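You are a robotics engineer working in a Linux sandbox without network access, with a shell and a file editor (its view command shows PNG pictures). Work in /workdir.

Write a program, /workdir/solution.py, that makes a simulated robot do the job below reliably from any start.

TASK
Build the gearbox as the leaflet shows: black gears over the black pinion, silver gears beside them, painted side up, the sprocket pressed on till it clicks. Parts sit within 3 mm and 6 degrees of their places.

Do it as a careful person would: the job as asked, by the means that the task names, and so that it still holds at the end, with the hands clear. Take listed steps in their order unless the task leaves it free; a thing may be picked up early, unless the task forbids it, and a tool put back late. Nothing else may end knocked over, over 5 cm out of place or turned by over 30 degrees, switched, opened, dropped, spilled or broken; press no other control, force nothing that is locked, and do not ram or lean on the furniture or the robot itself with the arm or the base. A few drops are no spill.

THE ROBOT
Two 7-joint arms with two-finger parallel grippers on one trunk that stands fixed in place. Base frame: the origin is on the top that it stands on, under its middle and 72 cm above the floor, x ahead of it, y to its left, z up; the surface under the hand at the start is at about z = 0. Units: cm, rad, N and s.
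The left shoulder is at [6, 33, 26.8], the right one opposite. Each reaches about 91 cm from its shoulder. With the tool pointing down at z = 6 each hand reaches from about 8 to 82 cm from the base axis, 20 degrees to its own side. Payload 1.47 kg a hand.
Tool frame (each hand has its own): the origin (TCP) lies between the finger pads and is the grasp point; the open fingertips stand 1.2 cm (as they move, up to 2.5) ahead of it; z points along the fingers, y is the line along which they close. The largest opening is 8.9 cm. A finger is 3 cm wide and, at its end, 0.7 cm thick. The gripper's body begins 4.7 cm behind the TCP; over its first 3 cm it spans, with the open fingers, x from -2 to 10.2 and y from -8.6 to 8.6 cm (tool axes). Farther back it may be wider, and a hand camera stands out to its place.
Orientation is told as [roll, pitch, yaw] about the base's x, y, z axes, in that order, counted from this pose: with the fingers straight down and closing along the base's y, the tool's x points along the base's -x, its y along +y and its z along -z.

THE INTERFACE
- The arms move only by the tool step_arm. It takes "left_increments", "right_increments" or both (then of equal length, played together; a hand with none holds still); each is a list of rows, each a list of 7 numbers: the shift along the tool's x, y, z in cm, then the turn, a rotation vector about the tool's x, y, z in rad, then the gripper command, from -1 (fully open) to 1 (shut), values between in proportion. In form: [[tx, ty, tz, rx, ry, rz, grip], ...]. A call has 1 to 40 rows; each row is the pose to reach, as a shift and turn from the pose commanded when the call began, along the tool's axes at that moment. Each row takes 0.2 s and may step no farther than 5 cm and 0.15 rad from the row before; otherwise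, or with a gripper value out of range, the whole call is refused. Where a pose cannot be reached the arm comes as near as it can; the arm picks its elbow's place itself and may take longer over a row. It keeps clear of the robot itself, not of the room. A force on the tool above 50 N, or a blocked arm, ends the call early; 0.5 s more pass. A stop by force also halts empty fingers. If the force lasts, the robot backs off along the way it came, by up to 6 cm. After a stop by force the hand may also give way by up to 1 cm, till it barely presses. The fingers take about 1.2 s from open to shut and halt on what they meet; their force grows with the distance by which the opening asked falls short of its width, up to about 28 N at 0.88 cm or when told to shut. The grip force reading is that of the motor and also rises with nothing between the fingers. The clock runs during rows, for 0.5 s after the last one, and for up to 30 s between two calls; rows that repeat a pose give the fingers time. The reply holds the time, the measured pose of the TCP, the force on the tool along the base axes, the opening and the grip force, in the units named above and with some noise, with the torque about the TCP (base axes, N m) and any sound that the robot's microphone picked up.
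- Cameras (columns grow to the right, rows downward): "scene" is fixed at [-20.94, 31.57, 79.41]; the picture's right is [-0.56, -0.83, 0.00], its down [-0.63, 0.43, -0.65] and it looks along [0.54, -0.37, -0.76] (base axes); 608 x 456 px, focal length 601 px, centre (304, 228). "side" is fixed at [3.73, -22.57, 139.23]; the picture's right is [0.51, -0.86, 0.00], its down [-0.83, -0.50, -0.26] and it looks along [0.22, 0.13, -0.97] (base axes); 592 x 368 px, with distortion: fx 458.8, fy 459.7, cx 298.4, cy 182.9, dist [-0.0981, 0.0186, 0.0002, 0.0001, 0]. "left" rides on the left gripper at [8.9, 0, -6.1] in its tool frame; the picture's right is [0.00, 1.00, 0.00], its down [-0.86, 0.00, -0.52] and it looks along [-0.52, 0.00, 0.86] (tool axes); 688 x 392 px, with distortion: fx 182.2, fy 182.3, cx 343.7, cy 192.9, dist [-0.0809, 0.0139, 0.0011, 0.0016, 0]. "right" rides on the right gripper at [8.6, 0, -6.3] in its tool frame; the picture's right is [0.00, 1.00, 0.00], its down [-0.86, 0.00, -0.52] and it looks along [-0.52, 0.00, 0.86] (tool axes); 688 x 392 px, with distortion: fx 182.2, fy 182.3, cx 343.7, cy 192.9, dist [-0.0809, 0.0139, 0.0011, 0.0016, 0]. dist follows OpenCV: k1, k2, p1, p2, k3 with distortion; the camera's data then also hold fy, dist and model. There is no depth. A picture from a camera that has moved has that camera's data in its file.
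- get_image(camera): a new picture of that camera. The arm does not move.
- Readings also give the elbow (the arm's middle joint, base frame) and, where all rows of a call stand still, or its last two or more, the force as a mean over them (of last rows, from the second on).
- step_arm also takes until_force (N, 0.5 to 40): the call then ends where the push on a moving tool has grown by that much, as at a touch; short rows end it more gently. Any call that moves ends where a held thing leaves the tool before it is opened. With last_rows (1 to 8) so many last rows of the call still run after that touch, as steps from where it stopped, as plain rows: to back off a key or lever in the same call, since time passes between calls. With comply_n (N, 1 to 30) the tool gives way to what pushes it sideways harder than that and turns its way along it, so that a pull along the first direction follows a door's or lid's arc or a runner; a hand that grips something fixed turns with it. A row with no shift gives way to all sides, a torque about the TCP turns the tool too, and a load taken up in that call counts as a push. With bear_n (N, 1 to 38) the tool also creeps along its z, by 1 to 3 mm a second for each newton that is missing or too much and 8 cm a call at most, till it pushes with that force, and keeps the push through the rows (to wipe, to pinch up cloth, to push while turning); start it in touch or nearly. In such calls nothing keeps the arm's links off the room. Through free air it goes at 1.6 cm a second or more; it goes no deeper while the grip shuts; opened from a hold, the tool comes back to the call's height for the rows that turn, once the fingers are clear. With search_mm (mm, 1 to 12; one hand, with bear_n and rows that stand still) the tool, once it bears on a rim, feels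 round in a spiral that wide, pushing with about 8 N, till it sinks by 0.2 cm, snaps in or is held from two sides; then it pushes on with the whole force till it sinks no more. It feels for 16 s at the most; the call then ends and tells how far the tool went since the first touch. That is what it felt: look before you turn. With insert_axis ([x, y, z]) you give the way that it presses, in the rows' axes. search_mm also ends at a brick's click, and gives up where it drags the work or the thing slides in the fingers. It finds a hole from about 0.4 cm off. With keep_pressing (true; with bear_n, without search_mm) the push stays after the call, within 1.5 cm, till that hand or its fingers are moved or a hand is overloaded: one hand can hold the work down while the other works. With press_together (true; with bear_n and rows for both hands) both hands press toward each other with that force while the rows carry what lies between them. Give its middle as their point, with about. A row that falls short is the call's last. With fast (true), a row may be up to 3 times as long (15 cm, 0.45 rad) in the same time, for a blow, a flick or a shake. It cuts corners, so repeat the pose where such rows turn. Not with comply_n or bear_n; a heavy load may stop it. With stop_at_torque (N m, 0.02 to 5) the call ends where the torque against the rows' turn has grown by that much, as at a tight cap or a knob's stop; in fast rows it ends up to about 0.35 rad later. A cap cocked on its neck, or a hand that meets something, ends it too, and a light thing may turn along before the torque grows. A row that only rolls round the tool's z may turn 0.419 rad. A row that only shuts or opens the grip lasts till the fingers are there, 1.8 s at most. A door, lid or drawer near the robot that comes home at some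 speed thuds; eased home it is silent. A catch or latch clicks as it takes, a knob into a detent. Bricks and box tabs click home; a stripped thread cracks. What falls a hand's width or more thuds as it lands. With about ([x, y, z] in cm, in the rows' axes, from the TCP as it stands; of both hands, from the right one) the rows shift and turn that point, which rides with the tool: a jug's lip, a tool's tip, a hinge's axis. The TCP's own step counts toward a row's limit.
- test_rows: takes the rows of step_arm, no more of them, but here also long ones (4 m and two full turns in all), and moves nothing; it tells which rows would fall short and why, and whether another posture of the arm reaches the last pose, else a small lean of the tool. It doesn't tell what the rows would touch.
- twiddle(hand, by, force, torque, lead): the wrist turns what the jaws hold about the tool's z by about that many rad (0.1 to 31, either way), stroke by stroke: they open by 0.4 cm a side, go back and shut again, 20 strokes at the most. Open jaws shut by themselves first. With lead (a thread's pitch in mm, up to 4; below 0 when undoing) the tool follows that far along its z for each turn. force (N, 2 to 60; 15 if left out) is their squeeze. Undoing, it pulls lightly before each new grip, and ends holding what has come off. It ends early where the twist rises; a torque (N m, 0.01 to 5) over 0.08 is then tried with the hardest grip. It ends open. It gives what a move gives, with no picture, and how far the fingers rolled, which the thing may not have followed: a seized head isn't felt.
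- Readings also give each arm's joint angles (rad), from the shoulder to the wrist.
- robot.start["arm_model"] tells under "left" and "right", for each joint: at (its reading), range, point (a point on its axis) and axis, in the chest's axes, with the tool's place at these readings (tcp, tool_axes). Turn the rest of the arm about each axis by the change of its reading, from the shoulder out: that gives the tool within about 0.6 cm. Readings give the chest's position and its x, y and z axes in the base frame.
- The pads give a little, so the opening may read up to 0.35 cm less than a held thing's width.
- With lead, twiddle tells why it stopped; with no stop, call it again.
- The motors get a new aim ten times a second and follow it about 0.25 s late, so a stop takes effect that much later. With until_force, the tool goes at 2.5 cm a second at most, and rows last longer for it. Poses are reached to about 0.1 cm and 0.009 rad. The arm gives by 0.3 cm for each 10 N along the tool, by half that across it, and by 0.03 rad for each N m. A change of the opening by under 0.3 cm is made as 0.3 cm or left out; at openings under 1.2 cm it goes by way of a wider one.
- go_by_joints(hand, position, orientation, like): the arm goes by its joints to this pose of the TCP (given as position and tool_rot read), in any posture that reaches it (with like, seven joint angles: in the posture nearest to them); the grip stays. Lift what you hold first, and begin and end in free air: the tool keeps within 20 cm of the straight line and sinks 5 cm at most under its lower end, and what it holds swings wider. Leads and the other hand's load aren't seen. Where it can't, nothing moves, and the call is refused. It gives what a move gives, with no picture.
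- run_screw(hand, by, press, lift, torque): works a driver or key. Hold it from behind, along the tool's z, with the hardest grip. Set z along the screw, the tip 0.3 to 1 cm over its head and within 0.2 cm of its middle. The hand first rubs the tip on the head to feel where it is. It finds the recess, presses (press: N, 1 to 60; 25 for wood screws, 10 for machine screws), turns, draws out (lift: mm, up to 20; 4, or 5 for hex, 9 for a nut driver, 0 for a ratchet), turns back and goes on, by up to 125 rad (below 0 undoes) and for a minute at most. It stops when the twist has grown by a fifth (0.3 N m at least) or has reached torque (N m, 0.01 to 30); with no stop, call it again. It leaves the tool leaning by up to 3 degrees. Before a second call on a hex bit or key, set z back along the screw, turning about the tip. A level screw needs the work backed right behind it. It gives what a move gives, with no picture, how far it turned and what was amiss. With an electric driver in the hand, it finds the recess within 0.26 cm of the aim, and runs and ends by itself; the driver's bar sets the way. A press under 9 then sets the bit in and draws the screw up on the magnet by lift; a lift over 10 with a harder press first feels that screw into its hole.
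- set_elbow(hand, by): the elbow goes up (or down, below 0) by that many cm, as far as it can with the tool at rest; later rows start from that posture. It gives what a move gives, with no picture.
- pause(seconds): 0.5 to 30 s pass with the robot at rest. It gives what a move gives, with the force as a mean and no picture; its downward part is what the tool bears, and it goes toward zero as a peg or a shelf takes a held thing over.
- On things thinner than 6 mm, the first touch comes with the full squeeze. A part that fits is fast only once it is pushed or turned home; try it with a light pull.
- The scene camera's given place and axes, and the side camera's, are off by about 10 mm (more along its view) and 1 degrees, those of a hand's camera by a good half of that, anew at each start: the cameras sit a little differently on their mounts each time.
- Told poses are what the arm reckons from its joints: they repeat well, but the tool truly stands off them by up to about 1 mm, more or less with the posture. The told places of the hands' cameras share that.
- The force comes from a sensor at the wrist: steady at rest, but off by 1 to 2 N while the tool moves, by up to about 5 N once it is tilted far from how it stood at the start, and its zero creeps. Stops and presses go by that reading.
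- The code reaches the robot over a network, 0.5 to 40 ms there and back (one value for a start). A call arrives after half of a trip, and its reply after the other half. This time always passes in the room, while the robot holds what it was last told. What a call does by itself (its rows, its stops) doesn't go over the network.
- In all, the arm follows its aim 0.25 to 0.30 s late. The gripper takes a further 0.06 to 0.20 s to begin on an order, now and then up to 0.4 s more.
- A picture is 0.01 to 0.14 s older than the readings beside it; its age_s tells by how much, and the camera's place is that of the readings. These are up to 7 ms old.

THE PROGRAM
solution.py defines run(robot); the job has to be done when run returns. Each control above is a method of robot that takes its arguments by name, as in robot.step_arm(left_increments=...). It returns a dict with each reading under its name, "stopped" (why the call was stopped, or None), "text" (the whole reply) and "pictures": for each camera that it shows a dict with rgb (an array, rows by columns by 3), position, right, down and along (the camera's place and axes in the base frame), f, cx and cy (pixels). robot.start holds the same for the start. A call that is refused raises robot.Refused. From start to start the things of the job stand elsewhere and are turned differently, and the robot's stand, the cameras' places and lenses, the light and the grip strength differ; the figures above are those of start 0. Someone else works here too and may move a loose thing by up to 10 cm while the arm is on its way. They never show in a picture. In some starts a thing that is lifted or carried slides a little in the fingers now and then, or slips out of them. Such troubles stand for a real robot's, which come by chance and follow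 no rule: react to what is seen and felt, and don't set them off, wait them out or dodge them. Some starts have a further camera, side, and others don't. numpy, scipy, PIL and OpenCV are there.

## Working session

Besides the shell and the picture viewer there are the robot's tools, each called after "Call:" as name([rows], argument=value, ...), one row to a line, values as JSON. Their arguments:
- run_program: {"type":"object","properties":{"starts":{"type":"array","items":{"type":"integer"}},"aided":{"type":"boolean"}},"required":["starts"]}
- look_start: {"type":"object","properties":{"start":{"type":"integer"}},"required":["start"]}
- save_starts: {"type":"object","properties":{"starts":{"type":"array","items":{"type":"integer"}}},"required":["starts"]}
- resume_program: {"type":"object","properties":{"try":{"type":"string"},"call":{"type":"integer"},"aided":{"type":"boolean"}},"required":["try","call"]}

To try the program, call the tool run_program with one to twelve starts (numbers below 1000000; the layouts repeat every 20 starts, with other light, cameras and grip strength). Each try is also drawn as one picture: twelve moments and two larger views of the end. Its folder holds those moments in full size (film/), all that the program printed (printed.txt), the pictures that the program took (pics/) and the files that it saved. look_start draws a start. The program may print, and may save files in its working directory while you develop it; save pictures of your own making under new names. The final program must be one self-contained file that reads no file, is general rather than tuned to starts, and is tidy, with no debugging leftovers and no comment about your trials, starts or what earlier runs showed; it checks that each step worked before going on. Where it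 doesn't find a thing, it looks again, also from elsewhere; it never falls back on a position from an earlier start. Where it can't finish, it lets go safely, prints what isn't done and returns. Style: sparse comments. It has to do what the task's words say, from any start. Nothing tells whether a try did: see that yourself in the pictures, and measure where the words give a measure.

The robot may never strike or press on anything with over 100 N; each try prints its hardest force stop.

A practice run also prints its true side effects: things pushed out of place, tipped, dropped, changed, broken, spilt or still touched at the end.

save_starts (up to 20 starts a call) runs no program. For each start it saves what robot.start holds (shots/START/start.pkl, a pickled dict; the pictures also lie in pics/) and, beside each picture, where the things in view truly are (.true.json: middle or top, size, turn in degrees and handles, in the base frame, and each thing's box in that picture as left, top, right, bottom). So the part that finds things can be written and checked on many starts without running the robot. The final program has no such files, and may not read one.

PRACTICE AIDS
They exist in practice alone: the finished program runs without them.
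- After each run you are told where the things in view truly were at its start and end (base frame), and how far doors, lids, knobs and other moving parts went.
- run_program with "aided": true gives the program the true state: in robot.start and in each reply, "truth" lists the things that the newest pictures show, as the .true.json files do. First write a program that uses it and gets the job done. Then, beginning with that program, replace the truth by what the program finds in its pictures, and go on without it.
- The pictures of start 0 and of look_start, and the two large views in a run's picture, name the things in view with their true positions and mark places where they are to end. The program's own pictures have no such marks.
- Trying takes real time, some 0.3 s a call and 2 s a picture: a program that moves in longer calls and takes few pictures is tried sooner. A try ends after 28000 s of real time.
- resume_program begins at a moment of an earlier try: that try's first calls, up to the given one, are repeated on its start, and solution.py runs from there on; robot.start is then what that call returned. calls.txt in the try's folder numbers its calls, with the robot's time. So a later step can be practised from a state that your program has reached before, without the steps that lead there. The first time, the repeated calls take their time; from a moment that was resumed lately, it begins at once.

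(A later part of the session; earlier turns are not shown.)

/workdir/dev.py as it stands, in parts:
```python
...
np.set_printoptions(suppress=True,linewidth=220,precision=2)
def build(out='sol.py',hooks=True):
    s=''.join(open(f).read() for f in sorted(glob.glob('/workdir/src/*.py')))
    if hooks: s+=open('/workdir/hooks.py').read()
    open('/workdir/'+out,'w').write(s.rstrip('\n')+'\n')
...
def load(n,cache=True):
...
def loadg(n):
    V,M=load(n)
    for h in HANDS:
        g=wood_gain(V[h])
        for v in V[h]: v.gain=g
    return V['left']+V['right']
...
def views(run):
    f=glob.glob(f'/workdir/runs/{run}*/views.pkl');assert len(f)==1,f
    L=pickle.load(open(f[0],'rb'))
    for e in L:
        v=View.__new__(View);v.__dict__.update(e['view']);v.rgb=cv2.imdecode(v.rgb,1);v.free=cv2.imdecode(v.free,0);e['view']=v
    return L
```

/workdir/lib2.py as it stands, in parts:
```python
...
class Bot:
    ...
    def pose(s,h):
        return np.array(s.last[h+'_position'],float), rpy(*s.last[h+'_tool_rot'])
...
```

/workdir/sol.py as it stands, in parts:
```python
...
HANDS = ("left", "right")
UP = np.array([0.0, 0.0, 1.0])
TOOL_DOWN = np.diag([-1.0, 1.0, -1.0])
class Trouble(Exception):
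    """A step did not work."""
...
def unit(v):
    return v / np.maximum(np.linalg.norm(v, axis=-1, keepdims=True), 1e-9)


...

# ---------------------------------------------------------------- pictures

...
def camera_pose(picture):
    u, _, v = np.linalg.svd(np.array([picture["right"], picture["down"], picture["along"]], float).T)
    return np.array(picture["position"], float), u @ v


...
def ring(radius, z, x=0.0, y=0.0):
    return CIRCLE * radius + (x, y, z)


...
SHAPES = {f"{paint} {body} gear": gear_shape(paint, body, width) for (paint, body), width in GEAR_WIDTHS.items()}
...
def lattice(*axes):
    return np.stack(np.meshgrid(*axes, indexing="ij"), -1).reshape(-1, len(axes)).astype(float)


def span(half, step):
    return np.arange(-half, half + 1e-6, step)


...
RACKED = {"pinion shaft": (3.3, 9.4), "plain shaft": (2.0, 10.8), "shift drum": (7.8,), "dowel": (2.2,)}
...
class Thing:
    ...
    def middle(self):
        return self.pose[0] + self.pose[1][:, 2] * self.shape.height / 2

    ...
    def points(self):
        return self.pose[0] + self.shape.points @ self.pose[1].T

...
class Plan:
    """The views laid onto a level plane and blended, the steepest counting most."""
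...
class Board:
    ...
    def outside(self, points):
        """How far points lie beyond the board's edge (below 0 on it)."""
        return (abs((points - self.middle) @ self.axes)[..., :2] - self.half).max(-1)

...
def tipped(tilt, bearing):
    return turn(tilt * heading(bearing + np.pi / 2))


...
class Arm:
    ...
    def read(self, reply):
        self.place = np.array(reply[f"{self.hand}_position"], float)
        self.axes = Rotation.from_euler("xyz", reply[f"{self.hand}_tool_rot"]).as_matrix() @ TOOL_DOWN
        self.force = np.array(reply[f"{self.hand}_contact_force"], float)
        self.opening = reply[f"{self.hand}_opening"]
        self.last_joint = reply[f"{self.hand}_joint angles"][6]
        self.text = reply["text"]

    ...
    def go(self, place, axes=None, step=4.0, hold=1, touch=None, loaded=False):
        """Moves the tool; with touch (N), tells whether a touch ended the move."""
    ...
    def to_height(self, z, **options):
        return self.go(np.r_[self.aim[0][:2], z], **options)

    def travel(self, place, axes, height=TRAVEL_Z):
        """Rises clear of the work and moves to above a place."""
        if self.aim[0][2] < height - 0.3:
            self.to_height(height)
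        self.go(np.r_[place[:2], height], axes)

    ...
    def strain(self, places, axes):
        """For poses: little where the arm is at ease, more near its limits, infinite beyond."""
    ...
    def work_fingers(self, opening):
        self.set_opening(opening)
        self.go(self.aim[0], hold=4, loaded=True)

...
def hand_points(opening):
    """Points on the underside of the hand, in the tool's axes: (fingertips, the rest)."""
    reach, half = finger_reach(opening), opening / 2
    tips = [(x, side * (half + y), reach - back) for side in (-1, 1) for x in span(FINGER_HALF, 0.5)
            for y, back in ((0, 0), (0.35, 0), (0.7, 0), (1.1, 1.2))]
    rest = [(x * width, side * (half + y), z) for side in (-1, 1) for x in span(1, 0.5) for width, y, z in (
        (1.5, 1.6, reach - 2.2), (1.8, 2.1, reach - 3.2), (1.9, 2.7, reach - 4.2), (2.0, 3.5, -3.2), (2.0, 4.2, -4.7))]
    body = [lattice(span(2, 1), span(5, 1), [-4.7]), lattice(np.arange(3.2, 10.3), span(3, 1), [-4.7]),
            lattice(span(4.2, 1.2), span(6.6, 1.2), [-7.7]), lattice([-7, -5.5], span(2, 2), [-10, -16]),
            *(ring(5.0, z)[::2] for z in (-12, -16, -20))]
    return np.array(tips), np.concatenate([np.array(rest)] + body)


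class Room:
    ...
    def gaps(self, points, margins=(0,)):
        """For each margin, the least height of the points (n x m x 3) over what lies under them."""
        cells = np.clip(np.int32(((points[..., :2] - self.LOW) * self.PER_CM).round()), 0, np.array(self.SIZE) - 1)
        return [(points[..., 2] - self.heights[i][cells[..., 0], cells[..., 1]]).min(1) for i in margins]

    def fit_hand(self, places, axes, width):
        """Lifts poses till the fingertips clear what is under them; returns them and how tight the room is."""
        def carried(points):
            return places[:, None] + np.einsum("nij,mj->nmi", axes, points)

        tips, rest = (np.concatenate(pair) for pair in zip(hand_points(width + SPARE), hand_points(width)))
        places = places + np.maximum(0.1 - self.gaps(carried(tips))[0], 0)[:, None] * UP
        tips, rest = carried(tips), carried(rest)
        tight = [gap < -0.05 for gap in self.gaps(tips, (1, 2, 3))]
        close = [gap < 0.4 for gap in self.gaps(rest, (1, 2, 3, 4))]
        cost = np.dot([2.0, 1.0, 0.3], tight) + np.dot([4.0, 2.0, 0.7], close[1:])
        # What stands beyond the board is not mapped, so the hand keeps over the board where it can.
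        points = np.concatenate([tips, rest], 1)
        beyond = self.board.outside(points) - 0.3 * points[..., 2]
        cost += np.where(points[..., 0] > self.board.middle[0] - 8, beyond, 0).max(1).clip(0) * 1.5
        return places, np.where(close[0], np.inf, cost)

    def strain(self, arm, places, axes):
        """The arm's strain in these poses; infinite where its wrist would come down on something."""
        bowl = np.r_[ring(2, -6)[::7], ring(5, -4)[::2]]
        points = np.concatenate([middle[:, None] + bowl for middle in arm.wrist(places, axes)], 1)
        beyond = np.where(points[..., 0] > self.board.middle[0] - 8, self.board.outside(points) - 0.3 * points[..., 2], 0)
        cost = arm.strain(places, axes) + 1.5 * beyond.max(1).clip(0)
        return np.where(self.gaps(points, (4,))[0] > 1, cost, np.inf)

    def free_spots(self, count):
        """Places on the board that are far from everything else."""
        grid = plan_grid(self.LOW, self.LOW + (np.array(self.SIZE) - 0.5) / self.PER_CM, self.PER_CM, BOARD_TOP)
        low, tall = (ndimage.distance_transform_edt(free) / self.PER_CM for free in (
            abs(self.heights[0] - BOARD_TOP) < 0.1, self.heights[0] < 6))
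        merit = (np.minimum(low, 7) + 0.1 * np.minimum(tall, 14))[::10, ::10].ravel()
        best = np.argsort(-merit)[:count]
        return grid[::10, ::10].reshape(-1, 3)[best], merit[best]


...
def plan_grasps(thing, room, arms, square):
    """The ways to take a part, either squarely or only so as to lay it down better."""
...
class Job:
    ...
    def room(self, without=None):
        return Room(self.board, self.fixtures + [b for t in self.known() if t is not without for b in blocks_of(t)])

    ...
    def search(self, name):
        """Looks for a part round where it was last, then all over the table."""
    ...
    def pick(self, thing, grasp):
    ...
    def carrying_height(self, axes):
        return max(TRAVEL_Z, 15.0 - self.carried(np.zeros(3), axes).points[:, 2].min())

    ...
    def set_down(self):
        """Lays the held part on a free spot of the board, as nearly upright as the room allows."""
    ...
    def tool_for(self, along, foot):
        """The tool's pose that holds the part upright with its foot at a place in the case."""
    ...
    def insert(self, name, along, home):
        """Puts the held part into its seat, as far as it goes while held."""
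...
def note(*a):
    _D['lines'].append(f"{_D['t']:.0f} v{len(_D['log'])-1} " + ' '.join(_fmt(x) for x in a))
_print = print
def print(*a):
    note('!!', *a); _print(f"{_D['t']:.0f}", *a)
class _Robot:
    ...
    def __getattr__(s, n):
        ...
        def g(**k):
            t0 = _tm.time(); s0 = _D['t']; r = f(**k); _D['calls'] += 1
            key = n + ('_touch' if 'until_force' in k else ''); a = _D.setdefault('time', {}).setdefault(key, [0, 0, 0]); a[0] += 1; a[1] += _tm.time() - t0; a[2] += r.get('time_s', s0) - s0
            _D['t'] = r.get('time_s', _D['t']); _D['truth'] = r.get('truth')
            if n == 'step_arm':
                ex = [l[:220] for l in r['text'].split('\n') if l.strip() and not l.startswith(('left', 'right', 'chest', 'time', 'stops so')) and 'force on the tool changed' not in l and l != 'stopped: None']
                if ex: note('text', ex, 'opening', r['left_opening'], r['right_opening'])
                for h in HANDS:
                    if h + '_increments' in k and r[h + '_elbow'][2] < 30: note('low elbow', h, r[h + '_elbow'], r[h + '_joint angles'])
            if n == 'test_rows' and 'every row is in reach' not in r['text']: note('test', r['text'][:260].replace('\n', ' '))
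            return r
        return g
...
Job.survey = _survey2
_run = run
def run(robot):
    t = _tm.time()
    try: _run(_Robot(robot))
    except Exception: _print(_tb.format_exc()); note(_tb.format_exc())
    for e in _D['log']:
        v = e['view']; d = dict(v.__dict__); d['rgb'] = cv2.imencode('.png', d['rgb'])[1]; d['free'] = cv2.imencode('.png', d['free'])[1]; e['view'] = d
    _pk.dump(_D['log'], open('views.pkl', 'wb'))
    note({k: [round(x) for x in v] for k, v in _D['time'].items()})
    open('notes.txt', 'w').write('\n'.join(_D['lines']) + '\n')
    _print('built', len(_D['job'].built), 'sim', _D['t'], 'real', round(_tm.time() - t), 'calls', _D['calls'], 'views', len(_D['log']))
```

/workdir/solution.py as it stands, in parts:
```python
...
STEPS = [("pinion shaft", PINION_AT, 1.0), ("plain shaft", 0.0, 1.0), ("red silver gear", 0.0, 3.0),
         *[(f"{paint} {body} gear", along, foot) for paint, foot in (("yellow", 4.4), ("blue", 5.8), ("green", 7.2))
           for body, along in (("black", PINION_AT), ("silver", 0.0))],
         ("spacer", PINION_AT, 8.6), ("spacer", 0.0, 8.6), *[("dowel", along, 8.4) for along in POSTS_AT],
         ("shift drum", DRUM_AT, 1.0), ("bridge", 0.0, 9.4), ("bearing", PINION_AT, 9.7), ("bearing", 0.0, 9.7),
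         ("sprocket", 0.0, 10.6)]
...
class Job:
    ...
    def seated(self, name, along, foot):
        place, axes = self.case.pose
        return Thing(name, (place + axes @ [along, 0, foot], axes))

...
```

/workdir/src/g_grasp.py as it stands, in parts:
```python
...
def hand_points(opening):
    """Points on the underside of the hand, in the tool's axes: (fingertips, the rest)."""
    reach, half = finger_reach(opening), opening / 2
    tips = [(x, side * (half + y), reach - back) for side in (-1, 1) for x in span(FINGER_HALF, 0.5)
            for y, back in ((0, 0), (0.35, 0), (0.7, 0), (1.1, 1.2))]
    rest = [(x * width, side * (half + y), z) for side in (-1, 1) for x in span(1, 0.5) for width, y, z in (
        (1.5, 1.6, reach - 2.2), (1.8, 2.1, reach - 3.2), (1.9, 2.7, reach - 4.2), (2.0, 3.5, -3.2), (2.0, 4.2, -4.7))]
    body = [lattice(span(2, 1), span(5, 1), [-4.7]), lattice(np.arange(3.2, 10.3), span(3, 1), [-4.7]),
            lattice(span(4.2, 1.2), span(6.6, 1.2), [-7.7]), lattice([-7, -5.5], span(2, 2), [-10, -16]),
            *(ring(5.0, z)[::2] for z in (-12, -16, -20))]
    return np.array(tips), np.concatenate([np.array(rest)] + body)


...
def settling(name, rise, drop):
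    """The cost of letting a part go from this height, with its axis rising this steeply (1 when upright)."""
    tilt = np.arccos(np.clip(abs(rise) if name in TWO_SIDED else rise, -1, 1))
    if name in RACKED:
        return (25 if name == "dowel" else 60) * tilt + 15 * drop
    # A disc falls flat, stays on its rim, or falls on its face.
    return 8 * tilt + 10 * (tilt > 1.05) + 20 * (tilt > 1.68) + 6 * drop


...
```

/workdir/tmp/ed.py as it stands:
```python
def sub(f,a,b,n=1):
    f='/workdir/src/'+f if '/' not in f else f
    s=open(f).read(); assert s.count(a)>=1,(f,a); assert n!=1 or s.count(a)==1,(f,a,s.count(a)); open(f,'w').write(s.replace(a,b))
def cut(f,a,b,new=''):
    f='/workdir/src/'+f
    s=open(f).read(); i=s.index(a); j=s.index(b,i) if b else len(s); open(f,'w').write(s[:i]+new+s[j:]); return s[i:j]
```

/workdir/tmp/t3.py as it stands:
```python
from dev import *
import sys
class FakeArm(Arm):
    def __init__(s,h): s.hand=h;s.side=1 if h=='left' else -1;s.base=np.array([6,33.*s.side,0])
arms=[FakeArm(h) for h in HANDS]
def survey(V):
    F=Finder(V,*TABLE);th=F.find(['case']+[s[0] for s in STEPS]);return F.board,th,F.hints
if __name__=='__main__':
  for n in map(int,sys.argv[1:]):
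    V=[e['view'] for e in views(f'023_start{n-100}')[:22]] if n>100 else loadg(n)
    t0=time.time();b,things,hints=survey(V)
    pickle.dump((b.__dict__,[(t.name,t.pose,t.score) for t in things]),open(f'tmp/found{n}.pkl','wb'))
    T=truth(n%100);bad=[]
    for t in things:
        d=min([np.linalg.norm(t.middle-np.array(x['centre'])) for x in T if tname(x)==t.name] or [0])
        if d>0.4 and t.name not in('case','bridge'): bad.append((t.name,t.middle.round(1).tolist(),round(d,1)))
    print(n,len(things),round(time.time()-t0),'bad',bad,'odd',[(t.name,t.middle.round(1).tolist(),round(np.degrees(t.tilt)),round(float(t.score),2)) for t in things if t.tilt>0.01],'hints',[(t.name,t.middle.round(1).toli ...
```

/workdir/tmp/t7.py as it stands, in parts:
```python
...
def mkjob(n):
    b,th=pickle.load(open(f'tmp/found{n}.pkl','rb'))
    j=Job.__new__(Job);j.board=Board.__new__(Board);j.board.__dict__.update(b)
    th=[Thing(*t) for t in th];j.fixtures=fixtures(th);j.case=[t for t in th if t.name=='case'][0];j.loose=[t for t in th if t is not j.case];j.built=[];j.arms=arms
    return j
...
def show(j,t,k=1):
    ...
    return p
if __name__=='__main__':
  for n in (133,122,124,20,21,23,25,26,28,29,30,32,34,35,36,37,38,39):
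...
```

```bash
cd /workdir && cat > tmp/t8.py <<'E'
from t3 import *
o=[]
for n in (34,35,124):
    V=[e['view'] for e in views(f'023_start{n-100}')[:22]] if n>100 else loadg(n)
    p=Plan(V,np.array([35.,-45]),np.array([70.,45]),0.3)
    a=np.clip(p.colours,0,255).astype(np.uint8)
    for x in (50,55,60): a[(x-35)*5,::4]=(255,0,255)
    a=cv2.resize(a[::-1,::-1,::-1],None,fx=1.6,fy=1.6)
    s=cv2.imread(f'shots/{n%20}/pics/000_scene.png')[:280,100:608]
    o.append(np.hstack([a,s]))
cv2.imwrite('tmp/a.png',np.vstack(o))
E
PYTHONPATH=tmp:$PYTHONPATH ./py tmp/t8.py
```

```text
(no output)
```

View /workdir/tmp/a.png

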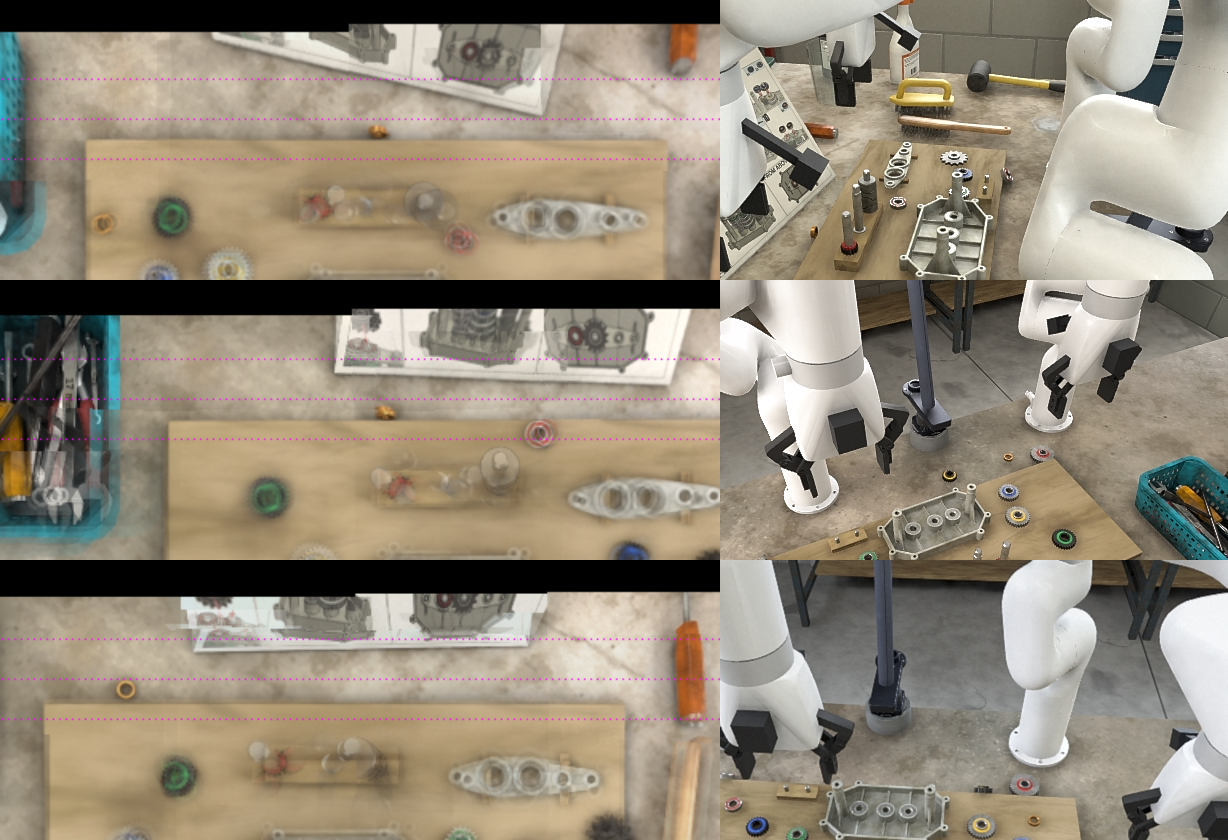

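```bash
cd /workdir && ./py - <<'E'
import sys; sys.path.insert(0,'tmp')
from ed import *
f='g_grasp.py'
sub(f,'lattice([-7, -5.5], span(2, 2), [-10, -16])','lattice([-6.8, -5.5], span(2, 2), [-8.5, -14])')
cut(f,'        # What stands beyond','        return places, np.where','''        cost += self.venture(np.concatenate([tips, rest], 1))
''')
sub(f,'''    def fit_hand(''','''    def venture(self, points):
        """The cost of reaching past the board's sides and far edge, where things stand that are not mapped."""
        beyond = self.board.outside(points) - 0.3 * points[..., 2]
        beyond = np.where(points[..., 0] > self.board.middle[0] - 8, beyond, 0).max(1).clip(0)
        return 1.5 * beyond + np.maximum(beyond - 4, 0) ** 2

    def fit_hand(''')
cut(f,'        beyond = np.where(points[..., 0] > self.board.middle[0] - 8, self.board.outside','\n    def free_spots','''        return np.where(self.gaps(points, (4,))[0] > 1, arm.strain(places, axes) + self.venture(points), np.inf)
''')
s=open('hooks.py').read()
s=s.replace("_run = run\n",'''_run = run
_SAB = {}   # step -> [stage, ...]
_SKIP = None
#SAB
_bring = Job.bring
def _drop(self):
    arm = self.arm; lo = arm.least_opening
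    arm.work_fingers(arm.opening + 0.6); arm.least_opening = lo; arm.grip = 1.0
    note('SABOTAGE', arm.place); arm.go(arm.aim[0], hold=5, loaded=True)
def _bring2(self, along, mouth):
    todo = _SAB.get(len(self.built))
    if todo:
        st = todo.pop(0); arm = self.arm
        place, axes = self.tool_for(along, mouth + 1.2); h = max(self.carrying_height(axes), place[2])
        if st == 'flip':
            global settling
            keep = settling; settling = lambda name, rise, drop: keep(name, -rise, drop)
            name = self.held.name; self.set_down(); self.search(name)
            for _ in range(3):
                th = next(t for t in self.loose if t.name == name); note('flipping', np.degrees(th.tilt))
                if th.tilt > 2.9: break
                g = min((g for g in plan_grasps(th, self.room(th), [arm], False)), key=lambda g: g.cost)
                self.pick(th, g); self.set_down(); self.search(name)
            settling = keep
            raise Trouble('flipped')
        if st != 'lift': arm.to_height(h)
        if isinstance(st, float): arm.travel(arm.aim[0] + st * (place - arm.aim[0]), arm.aim[1], h)
        if isinstance(st, tuple): arm.travel(self.case.pose[0] + self.case.pose[1] @ [st[0], st[1], 0], axes, h)
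        if st == 'seat': _bring(self, along, mouth)
        _drop(self)
    _bring(self, along, mouth)
Job.bring = _bring2
''')
s=s.replace("                    if h + '_increments' in k and r[h + '_elbow'][2] < 30: note('low elbow', h, r[h + '_elbow'], r[h + '_joint angles'])\n","                    if h + '_increments' in k and (r[h + '_elbow'][2] < 35 or abs(r[h + '_joint angles'][2]) > 1.5): note('odd posture', h, r[h + '_elbow'], r[h + '_joint angles'])\n")
s=s.replace("            if n == 'test_rows'","            if n == 'go_by_joints': note('RESET', k['hand'], r[k['hand'] + '_joint angles'])\n            if n == 'test_rows'")
s=s.replace("note('test', r['text'][:260].replace('\\n', ' '))","note('test', r['text'][:6], r['text'].partition('(')[2][:90].replace('\\n', ' '))")
open('hooks.py','w').write(s)
s=open('dev.py').read()
s=s.replace("def build(out='sol.py',hooks=True):","def build(out='sol.py',hooks=True,sab=''):").replace("s+=open('/workdir/hooks.py').read()","s+=open('/workdir/hooks.py').read().replace('#SAB',sab)")
open('dev.py','w').write(s)
E
PYTHONPATH=tmp:$PYTHONPATH ./py tmp/t7.py | grep  "spacer\|NONE" | cut -c1-150
cat > tmp/t9.py <<'E'
from t7 import *
j=mkjob(25)
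spots,m=j.room().free_spots(40)
print(spots[[0,10,30]],m[[0,10,30]])
for name,tilt in (('pinion shaft',86),('plain shaft',88),('shift drum',90),('dowel',90),('blue black gear',180),('red silver gear',180),('red silver gear',90),('yellow black gear',90),('sprocket',180),('sprocket',155),('spacer',90),('bridge',0)):
  for br in (0.3,2.0,3.5,5.0):
    ax=tipped(np.radians(tilt),br);sh=SHAPES[name]
    t=Thing(name,(spots[0]-ax[:,2]*[1,1,0]*sh.height/2-UP*(sh.points@ax[2]).min(),ax))
    show(j,t)
    if tilt in(0,180): break
E
PYTHONPATH=tmp:$PYTHONPATH ./py tmp/t9.py | cut -c1-150
```

```text
  spacer [53.68 29.16  0.35] tilt 0: left cost 29.7 sq False d 48 psi 3.2 lean 35 bite 0.35 place [53.47 29.16  3.01] n=45 1.3s
  spacer [ 49.35 -17.46   1.85] tilt 0: right cost 14.7 sq True d 46 psi 3.5 lean 0 bite 0.56 place [ 49.6  -17.46   4.14] n=410 0.6s
  spacer [49.52 16.92  0.35] tilt 0: right cost 16.8 sq True d 66 psi 0.9 lean 0 bite 0.56 place [49.02 16.92  2.64] n=1138 0.7s
  spacer [53.08 -2.36  0.89] tilt 89: right cost 43.0 sq False d 56 psi 3.7 lean 26 bite 0.59 place [53.19 -2.36  3.  ] n=50 0.1s
  spacer [52.93 -3.29  1.02] tilt 86: right cost 33.2 sq False d 55 psi 3.7 lean 35 bite 0.62 place [52.72 -3.29  3.07] n=137 0.1s
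  NONE spacer [38.09  3.9   1.85]
[[45.  22.   1.5]
 [27.  12.   1.5]
 [41.  26.   1.5]] [7.85 5.62 4.8 ]
  pinion shaft [45.   22.    2.96] tilt 86: left cost 36.6 sq False d 42 psi 3.7 lean -18 bite 0.54 place [46.97 22.61  5.24] n=380 0.1s
  pinion shaft [45.   22.    2.96] tilt 86: left cost 35.0 sq False d 39 psi 5.4 lean -26 bite 0.48 place [44.02 24.14  5.31] n=468 0.1s
  pinion shaft [45.   22.    2.96] tilt 86: left cost 19.8 sq False d 38 psi 0.7 lean -32 bite 0.92 place [41.78 20.8   4.8 ] n=474 0.1s
  pinion shaft [45.   22.    2.96] tilt 86: left cost 18.5 sq False d 43 psi 2.2 lean -32 bite 1.03 place [46.03 18.5   4.67] n=484 0.1s
  plain shaft [45.   22.    2.68] tilt 88: left cost 37.5 sq False d 42 psi 3.7 lean -26 bite 0.49 place [46.87 22.58  4.93] n=382 0.1s
  plain shaft [45.   22.    2.69] tilt 88: left cost 35.7 sq False d 39 psi 5.4 lean -26 bite 0.49 place [44.18 23.78  4.93] n=472 0.1s
  plain shaft [45.   22.    2.68] tilt 88: left cost 20.1 sq False d 38 psi 3.8 lean 52 bite 0.80 place [41.52 20.7   4.32] n=469 0.1s
  plain shaft [45.   22.    2.68] tilt 88: left cost 18.6 sq False d 42 psi 2.2 lean -32 bite 0.79 place [45.92 18.88  4.51] n=483 0.1s
  shift drum [45.  22.   3.1] tilt 90: left cost 34.6 sq False d 41 psi 3.7 lean -32 bite 0.52 place [46.02 22.32  5.25] n=408 0.1s
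  shift drum [45.   22.    3.11] tilt 90: left cost 32.8 sq False d 40 psi 5.4 lean -32 bite 0.52 place [44.55 22.97  5.26] n=480 0.1s
  shift drum [45.  22.   3.1] tilt 90: left cost 20.0 sq False d 39 psi 3.8 lean 52 bite 0.83 place [42.87 21.2   4.57] n=453 0.1s
  shift drum [45.  22.   3.1] tilt 90: left cost 18.7 sq False d 42 psi 2.2 lean -32 bite 0.95 place [45.6  19.96  4.59] n=479 0.1s
  dowel [45.  22.   1.9] tilt 90: left cost 30.8 sq False d 39 psi 3.7 lean 52 bite 0.19 place [43.26 21.46  4.32] n=339 0.1s
  dowel [45.  22.   1.9] tilt 90: left cost 33.3 sq False d 41 psi 2.3 lean -32 bite 0.16 place [45.54 20.83  4.51] n=389 0.1s
  dowel [45.  22.   1.9] tilt 90: left cost 29.0 sq False d 39 psi 3.8 lean 52 bite 0.18 place [43.08 21.28  4.32] n=306 0.1s
  dowel [45.  22.   1.9] tilt 90: right cost 31.4 sq False d 66 psi 2.2 lean 45 bite 0.18 place [45.5  20.32  4.43] n=338 0.1s
  blue black gear [45.  22.   2.2] tilt 180: left cost 41.7 sq False d 41 psi 2.1 lean -26 bite 0.71 place [45.19 21.27  4.43] n=4333 0.8s
  red silver gear [45.  22.   2.2] tilt 180: left cost 41.7 sq False d 41 psi 2.1 lean -26 bite 0.71 place [45.17 21.38  4.2 ] n=4278 0.6s
  red silver gear [45.   22.    4.35] tilt 90: left cost 20.9 sq False d 40 psi 3.7 lean 0 bite 0.70 place [44.83 21.95  5.81] n=429 0.1s
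  red silver gear [45.   22.    4.36] tilt 90: left cost 21.0 sq False d 40 psi 2.3 lean 18 bite 0.86 place [44.88 22.25  5.75] n=495 0.1s
  red silver gear [45.   22.    4.35] tilt 90: left cost 20.8 sq False d 40 psi 3.8 lean 35 bite 1.00 place [44.19 21.7   5.4 ] n=440 0.1s
  red silver gear [45.   22.    4.36] tilt 90: left cost 20.1 sq False d 41 psi 2.2 lean -18 bite 0.86 place [45.28 21.05  5.51] n=472 0.1s
  yellow black gear [45.  22.   3.1] tilt 90: left cost 22.9 sq False d 41 psi 3.7 lean 0 bite 0.70 place [45.31 22.1   4.86] n=424 0.1s
  yellow black gear [45.   22.    3.11] tilt 90: left cost 21.6 sq False d 40 psi 2.3 lean 18 bite 0.86 place [44.75 22.55  4.7 ] n=492 0.1s
  yellow black gear [45.  22.   3.1] tilt 90: left cost 21.5 sq False d 39 psi 3.8 lean 35 bite 0.70 place [43.64 21.49  4.48] n=435 0.1s
  yellow black gear [45.  22.   3.1] tilt 90: left cost 20.4 sq False d 41 psi 2.2 lean -18 bite 0.86 place [45.37 20.73  4.47] n=470 0.1s
  sprocket [45.   22.    2.05] tilt 180: left cost 42.5 sq False d 41 psi 2.1 lean -26 bite 0.55 place [45.05 21.81  4.22] n=3639 1.0s
  sprocket [45.   22.    2.57] tilt 155: left cost 41.9 sq False d 40 psi 3.7 lean -10 bite 0.89 place [44.46 21.83  4.34] n=385 0.1s
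  sprocket [45.   22.    2.57] tilt 155: left cost 39.7 sq False d 40 psi 2.3 lean 18 bite 0.88 place [44.84 22.34  4.16] n=443 0.1s
  sprocket [45.   22.    2.57] tilt 155: left cost 30.2 sq False d 40 psi 3.8 lean 58 bite 0.73 place [44.4  21.78  4.38] n=399 0.1s
  sprocket [45.   22.    2.57] tilt 155: left cost 32.9 sq False d 41 psi 5.3 lean 58 bite 0.58 place [45.29 21.    4.03] n=430 0.1s
  spacer [45.  22.   2.6] tilt 90: left cost 22.3 sq False d 39 psi 3.7 lean 52 bite 0.60 place [43.65 21.58  4.32] n=391 0.1s
  spacer [45.  22.   2.6] tilt 90: left cost 21.4 sq False d 42 psi 2.3 lean -10 bite 0.60 place [45.64 20.6   4.32] n=450 0.1s
  spacer [45.  22.   2.6] tilt 90: left cost 22.4 sq False d 39 psi 3.8 lean 52 bite 0.60 place [43.67 21.5   4.32] n=403 0.1s
  spacer [45.  22.   2.6] tilt 90: left cost 21.4 sq False d 41 psi 2.2 lean -10 bite 0.60 place [45.44 20.52  4.32] n=433 0.1s
  bridge [45.   22.    1.95] tilt 0: left cost 1.6 sq True d 41 psi 3.4 lean 0 bite 0.80 place [45.   22.    3.96] n=254 0.1s
```

```bash
cd /workdir && ./py - <<'E'
import sys; sys.path.insert(0,'tmp')
from ed import *
sub('g_grasp.py','''        return (25 if name == "dowel" else 60) * tilt + 15 * drop
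''','''        toppling = np.maximum(tilt - (0.2 if name == "dowel" else 0.02), 0)
        return np.minimum(15 * tilt + 200 * toppling, 16 + 10 * abs(tilt - np.pi / 2)) + 15 * drop
''')
from t7 import *
j=mkjob(38)
print(j.case.pose[0],[(t.name,t.middle) for t in j.loose if t.name in RACKED or t.name=='spacer'])
import json
ims=[]
for n in (15,4,7,11):
  for c in ('scene','side'):
    f=f'shots/{n}/pics/000_{c}.png'
    if not os.path.exists(f): continue
    s=pickle.load(open(f'shots/{n}/start.pkl','rb'));p=s['pictures'][c]
    for h in HANDS:
        tcp=np.array(s[h+'_position']);ax=Rotation.from_euler('xyz',s[h+'_tool_rot']).as_matrix()@TOOL_DOWN
        o=np.array(p['position']);R=np.array([p['right'],p['down'],p['along']]).T
        def pr(P):
            q=(tcp+np.array(P,float)@ax.T-o)@R;return q[...,:2]/q[...,2:]*p['f']+[p['cx'],p['cy']]
        m=pr([0,0,-6]);look=unit(o-tcp)@ax
        if not(60<m[0]<p['rgb'].shape[1]-60 and 60<m[1]<p['rgb'].shape[0]-60) or c=='side': continue
        k=300/200;im=cv2.resize(cv2.getRectSubPix(np.ascontiguousarray(p['rgb'][:,:,::-1]),(200,200),tuple(map(float,m))),None,fx=2,fy=2,interpolation=cv2.INTER_CUBIC)
        for P in lattice([-6.8],[-2,2],[-8.5,-14]): cv2.circle(im,np.int32((pr(P)-m+100)*2),3,(255,0,255),-1)
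        for P in lattice([-4.2,4.2],[-6.6,6.6],[-7.7]): cv2.circle(im,np.int32((pr(P)-m+100)*2),3,(0,255,0),-1)
        for P in lattice([-2,2],[-5,5],[-4.7]): cv2.circle(im,np.int32((pr(P)-m+100)*2),3,(0,0,255),-1)
        print(n,c,h,look);ims.append(im)
cv2.imwrite('tmp/a.png',np.hstack(ims[:4]))
E
```

```text
[28.41  7.97  1.51] [('spacer', array([38.09,  3.9 ,  1.85])), ('dowel', array([23.9 , -7.77,  3.  ])), ('spacer', array([50.4 , 10.68,  1.85])), ('pinion shaft', array([43.89, 15.  ,  6.6 ])), ('dowel', array([ 23.92, -11.95,   3.  ])), ('plain shaft', array([43.89,  8.97,  7.3 ])), ('shift drum', array([43.87,  2.53,  6.8 ]))]
15 scene left [-0.56 -0.61 -0.56]
15 scene right [-0.7  -0.14 -0.7 ]
4 scene right [-0.61  0.3  -0.73]
11 scene left [-0.63 -0.47 -0.61]
11 scene right [-0.77 -0.03 -0.64]
```

View /workdir/tmp/a.png

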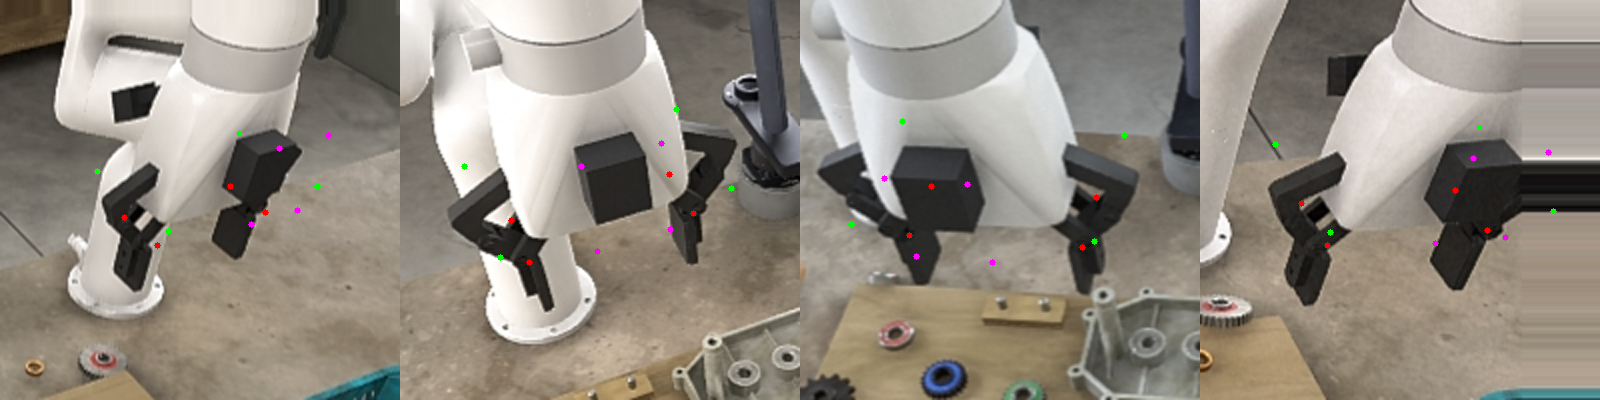

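```bash
cd /workdir && ./py - <<'E'
import sys; sys.path.insert(0,'tmp')
from ed import *
cut('g_grasp.py','            lattice(span(4.2, 1.2)','\n    return np.array(tips)','''            lattice(span(2.8, 1.4), span(5.2, 1.3), [-7.7]), lattice([-6.8, -5.4, -4], span(1.5, 1.5), [-10.5, -15]),
            *(ring(5.2, z)[::2] for z in (-11, -16, -20))]''')
E
PYTHONPATH=tmp:$PYTHONPATH ./py tmp/t7.py | grep -v "^[0-9]*$" | grep -v "tilt 0.*d 7" | cut -c1-150;PYTHONPATH=tmp:$PYTHONPATH ./py tmp/t9.py | cut -c1-150 | head -17
```

```text
  red silver gear [18.71 28.77  1.54] tilt 13: right cost 17.4 sq False d 63 psi 4.5 lean -10 bite 1.18 place [18.76 28.77  2.85] n=51 0.1s
  bearing [ 20.6  -28.44   1.61] tilt 64: left cost 26.8 sq False d 63 psi 4.5 lean 0 bite 0.31 place [ 19.35 -28.47   3.94] n=39 0.1s
  bearing [ 19.93 -31.16   1.2 ] tilt 37: left cost 22.2 sq False d 65 psi 4.5 lean -10 bite 0.58 place [ 19.   -31.16   3.14] n=28 0.1s
  yellow black gear [20.2  21.15  1.55] tilt 51: right cost 21.4 sq False d 56 psi 1.3 lean -18 bite 0.50 place [19.79 21.15  3.79] n=144 0.2s
  spacer [53.68 29.16  0.35] tilt 0: left cost 29.7 sq False d 48 psi 3.2 lean 35 bite 0.35 place [53.47 29.16  3.01] n=45 0.6s
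  bearing [ 20.13 -30.69   1.31] tilt 43: left cost 21.9 sq False d 65 psi 4.5 lean -10 bite 0.61 place [ 19.21 -30.69   3.25] n=39 0.1s
  bearing [ 20.39 -25.48   1.36] tilt 50: left cost 23.3 sq False d 60 psi 4.5 lean 0 bite 0.60 place [ 19.14 -25.54   3.12] n=23 0.1s
  spacer [ 49.35 -17.46   1.85] tilt 0: right cost 12.7 sq True d 46 psi 3.5 lean 0 bite 0.56 place [ 49.6  -17.46   4.14] n=492 0.8s
  spacer [49.52 16.92  0.35] tilt 0: right cost 14.2 sq True d 66 psi 0.9 lean 0 bite 0.56 place [49.52 16.92  2.64] n=1138 0.6s
  bearing [ 20.25 -29.26   1.31] tilt 49: left cost 25.1 sq False d 64 psi 4.6 lean -10 bite 0.64 place [ 19.32 -29.33   3.25] n=18 0.1s
  spacer [53.08 -2.36  0.89] tilt 89: right cost 39.0 sq False d 56 psi 3.7 lean 26 bite 0.59 place [53.19 -2.36  3.  ] n=54 0.1s
  bearing [ 20.44 -27.51   1.41] tilt 49: left cost 23.3 sq False d 62 psi 4.6 lean 0 bite 0.59 place [ 19.19 -27.58   3.16] n=34 0.1s
  spacer [52.93 -3.29  1.02] tilt 86: right cost 33.2 sq False d 55 psi 3.7 lean 35 bite 0.62 place [52.72 -3.29  3.07] n=138 0.1s
  yellow black gear [20.21 14.61  1.51] tilt 53: right cost 19.3 sq False d 50 psi 1.3 lean -26 bite 0.63 place [19.58 14.61  3.59] n=241 0.1s
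  spacer [38.09  3.9   1.85] tilt 0: right cost 26.2 sq False d 49 psi 1.4 lean 10 bite 0.40 place [38.14  3.87  4.32] n=13 0.6s
  bearing [ 23.8  -40.01   1.95] tilt 0: right cost 15.6 sq False d 19 psi 2.8 lean -10 bite 0.55 place [ 24.11 -40.01   4.28] n=940 0.9s
[[45.  22.   1.5]
 [27.  12.   1.5]
 [41.  26.   1.5]] [7.85 5.62 4.8 ]
  pinion shaft [45.   22.    2.96] tilt 86: left cost 31.2 sq False d 43 psi 0.5 lean 0 bite 0.74 place [47.57 22.8   4.94] n=389 0.1s
  pinion shaft [45.   22.    2.96] tilt 86: left cost 29.0 sq False d 39 psi 2.2 lean 0 bite 0.74 place [43.88 24.45  4.95] n=468 0.1s
  pinion shaft [45.   22.    2.96] tilt 86: left cost 19.5 sq False d 38 psi 3.8 lean 45 bite 0.98 place [41.45 20.67  4.59] n=474 0.1s
  pinion shaft [45.   22.    2.96] tilt 86: left cost 18.5 sq False d 43 psi 2.2 lean -32 bite 1.03 place [46.03 18.5   4.67] n=484 0.1s
  plain shaft [45.   22.    2.68] tilt 88: left cost 31.1 sq False d 42 psi 0.5 lean 0 bite 0.72 place [47.2  22.68  4.56] n=392 0.1s
  plain shaft [45.   22.    2.69] tilt 88: left cost 28.9 sq False d 39 psi 2.2 lean 0 bite 0.72 place [44.04 24.09  4.56] n=472 0.1s
  plain shaft [45.   22.    2.68] tilt 88: left cost 19.7 sq False d 38 psi 3.8 lean 45 bite 0.78 place [41.82 20.81  4.43] n=469 0.1s
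  plain shaft [45.   22.    2.68] tilt 88: left cost 18.6 sq False d 42 psi 2.2 lean -32 bite 0.79 place [45.92 18.88  4.51] n=483 0.1s
  shift drum [45.  22.   3.1] tilt 90: left cost 30.4 sq False d 41 psi 3.7 lean 10 bite 0.79 place [45.86 22.26  4.83] n=409 0.1s
  shift drum [45.   22.    3.11] tilt 90: left cost 28.9 sq False d 40 psi 2.3 lean 0 bite 0.70 place [44.5  23.09  4.86] n=480 0.1s
  shift drum [45.  22.   3.1] tilt 90: left cost 19.7 sq False d 39 psi 3.8 lean 45 bite 0.91 place [42.88 21.21  4.52] n=453 0.1s
  shift drum [45.  22.   3.1] tilt 90: left cost 18.7 sq False d 42 psi 2.2 lean -32 bite 0.95 place [45.6  19.96  4.59] n=479 0.1s
  dowel [45.  22.   1.9] tilt 90: left cost 30.4 sq False d 39 psi 3.7 lean 58 bite 0.20 place [43.28 21.47  4.2 ] n=341 0.1s
  dowel [45.  22.   1.9] tilt 90: left cost 31.6 sq False d 41 psi 2.3 lean -32 bite 0.16 place [45.54 20.83  4.51] n=389 0.1s
```

```bash
cd /workdir && cat > tmp/mk.py <<'E'
from dev import *
def poses(): return {n:pickle.load(open(f'shots/{n}/start.pkl','rb'))['left_position']+pickle.load(open(f'shots/{n}/start.pkl','rb'))['right_position'] for n in range(20)}
def make(plans):
    P=poses()
    sab=f'''_P={ {n:list(map(float,P[n])) for n in plans} }
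_PLANS={plans}
def _setup(robot):
    global STEPS
    q=np.r_[robot.start['left_position'],robot.start['right_position']]
    n=min(_P,key=lambda n:np.linalg.norm(q-_P[n])); keep,sab=_PLANS[n]
    _print('plan',n,np.linalg.norm(q-_P[n]))
    _SAB.update(sab)
    inst=Job.install
    def install(self,name,along,home):
        if len(self.built) in keep: inst(self,name,along,home)
        else: self.built.append((name,along,home))
    Job.install=install
    known=Job.known
    Job.known=lambda self:[self.case]+self.loose+[self.seated(*s) for i,s in enumerate(self.built) if i in keep]
'''
    build('solution.py',sab=sab)
    s=open('solution.py').read().replace("    try: _run(_Robot(robot))","    _setup(robot)\n    try: _run(_Robot(robot))")
    open('solution.py','w').write(s)
if __name__=='__main__':
    A=[0,1,11,12,13];B=list(range(11))
    make({1:(A,{0:['top'],1:[0.5],11:['lift'],13:[0.3]}),
          3:(A,{0:[0.4],1:['lift'],12:[0.3],13:['top']}),
          5:(A,{0:['seat'],1:[0.9],11:['seat'],12:['top']}),
          17:(A,{0:['lift'],1:['seat'],11:[0.85],13:['lift']}),
          6:(B[:6],{2:['flip'],3:[(2.0,4.0)],4:['seat']}),
          9:(B[:6],{2:[(-3.0,4.0)],3:['flip'],5:[0.9]}),
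          12:(B,{4:[0.8],6:[(6.0,-3.0)],9:[(-2.5,3.8)],10:['seat']}),
          19:(list(range(18)),{14:[0.4],15:[0.9],16:['seat'],17:[0.6]})})
E
PYTHONPATH=tmp:$PYTHONPATH ./py tmp/mk.py && python -m pyflakes solution.py 2>/dev/null | head; python -c "
import ast;ast.parse(open('/workdir/solution.py').read())"
```

```text
(no output)
```

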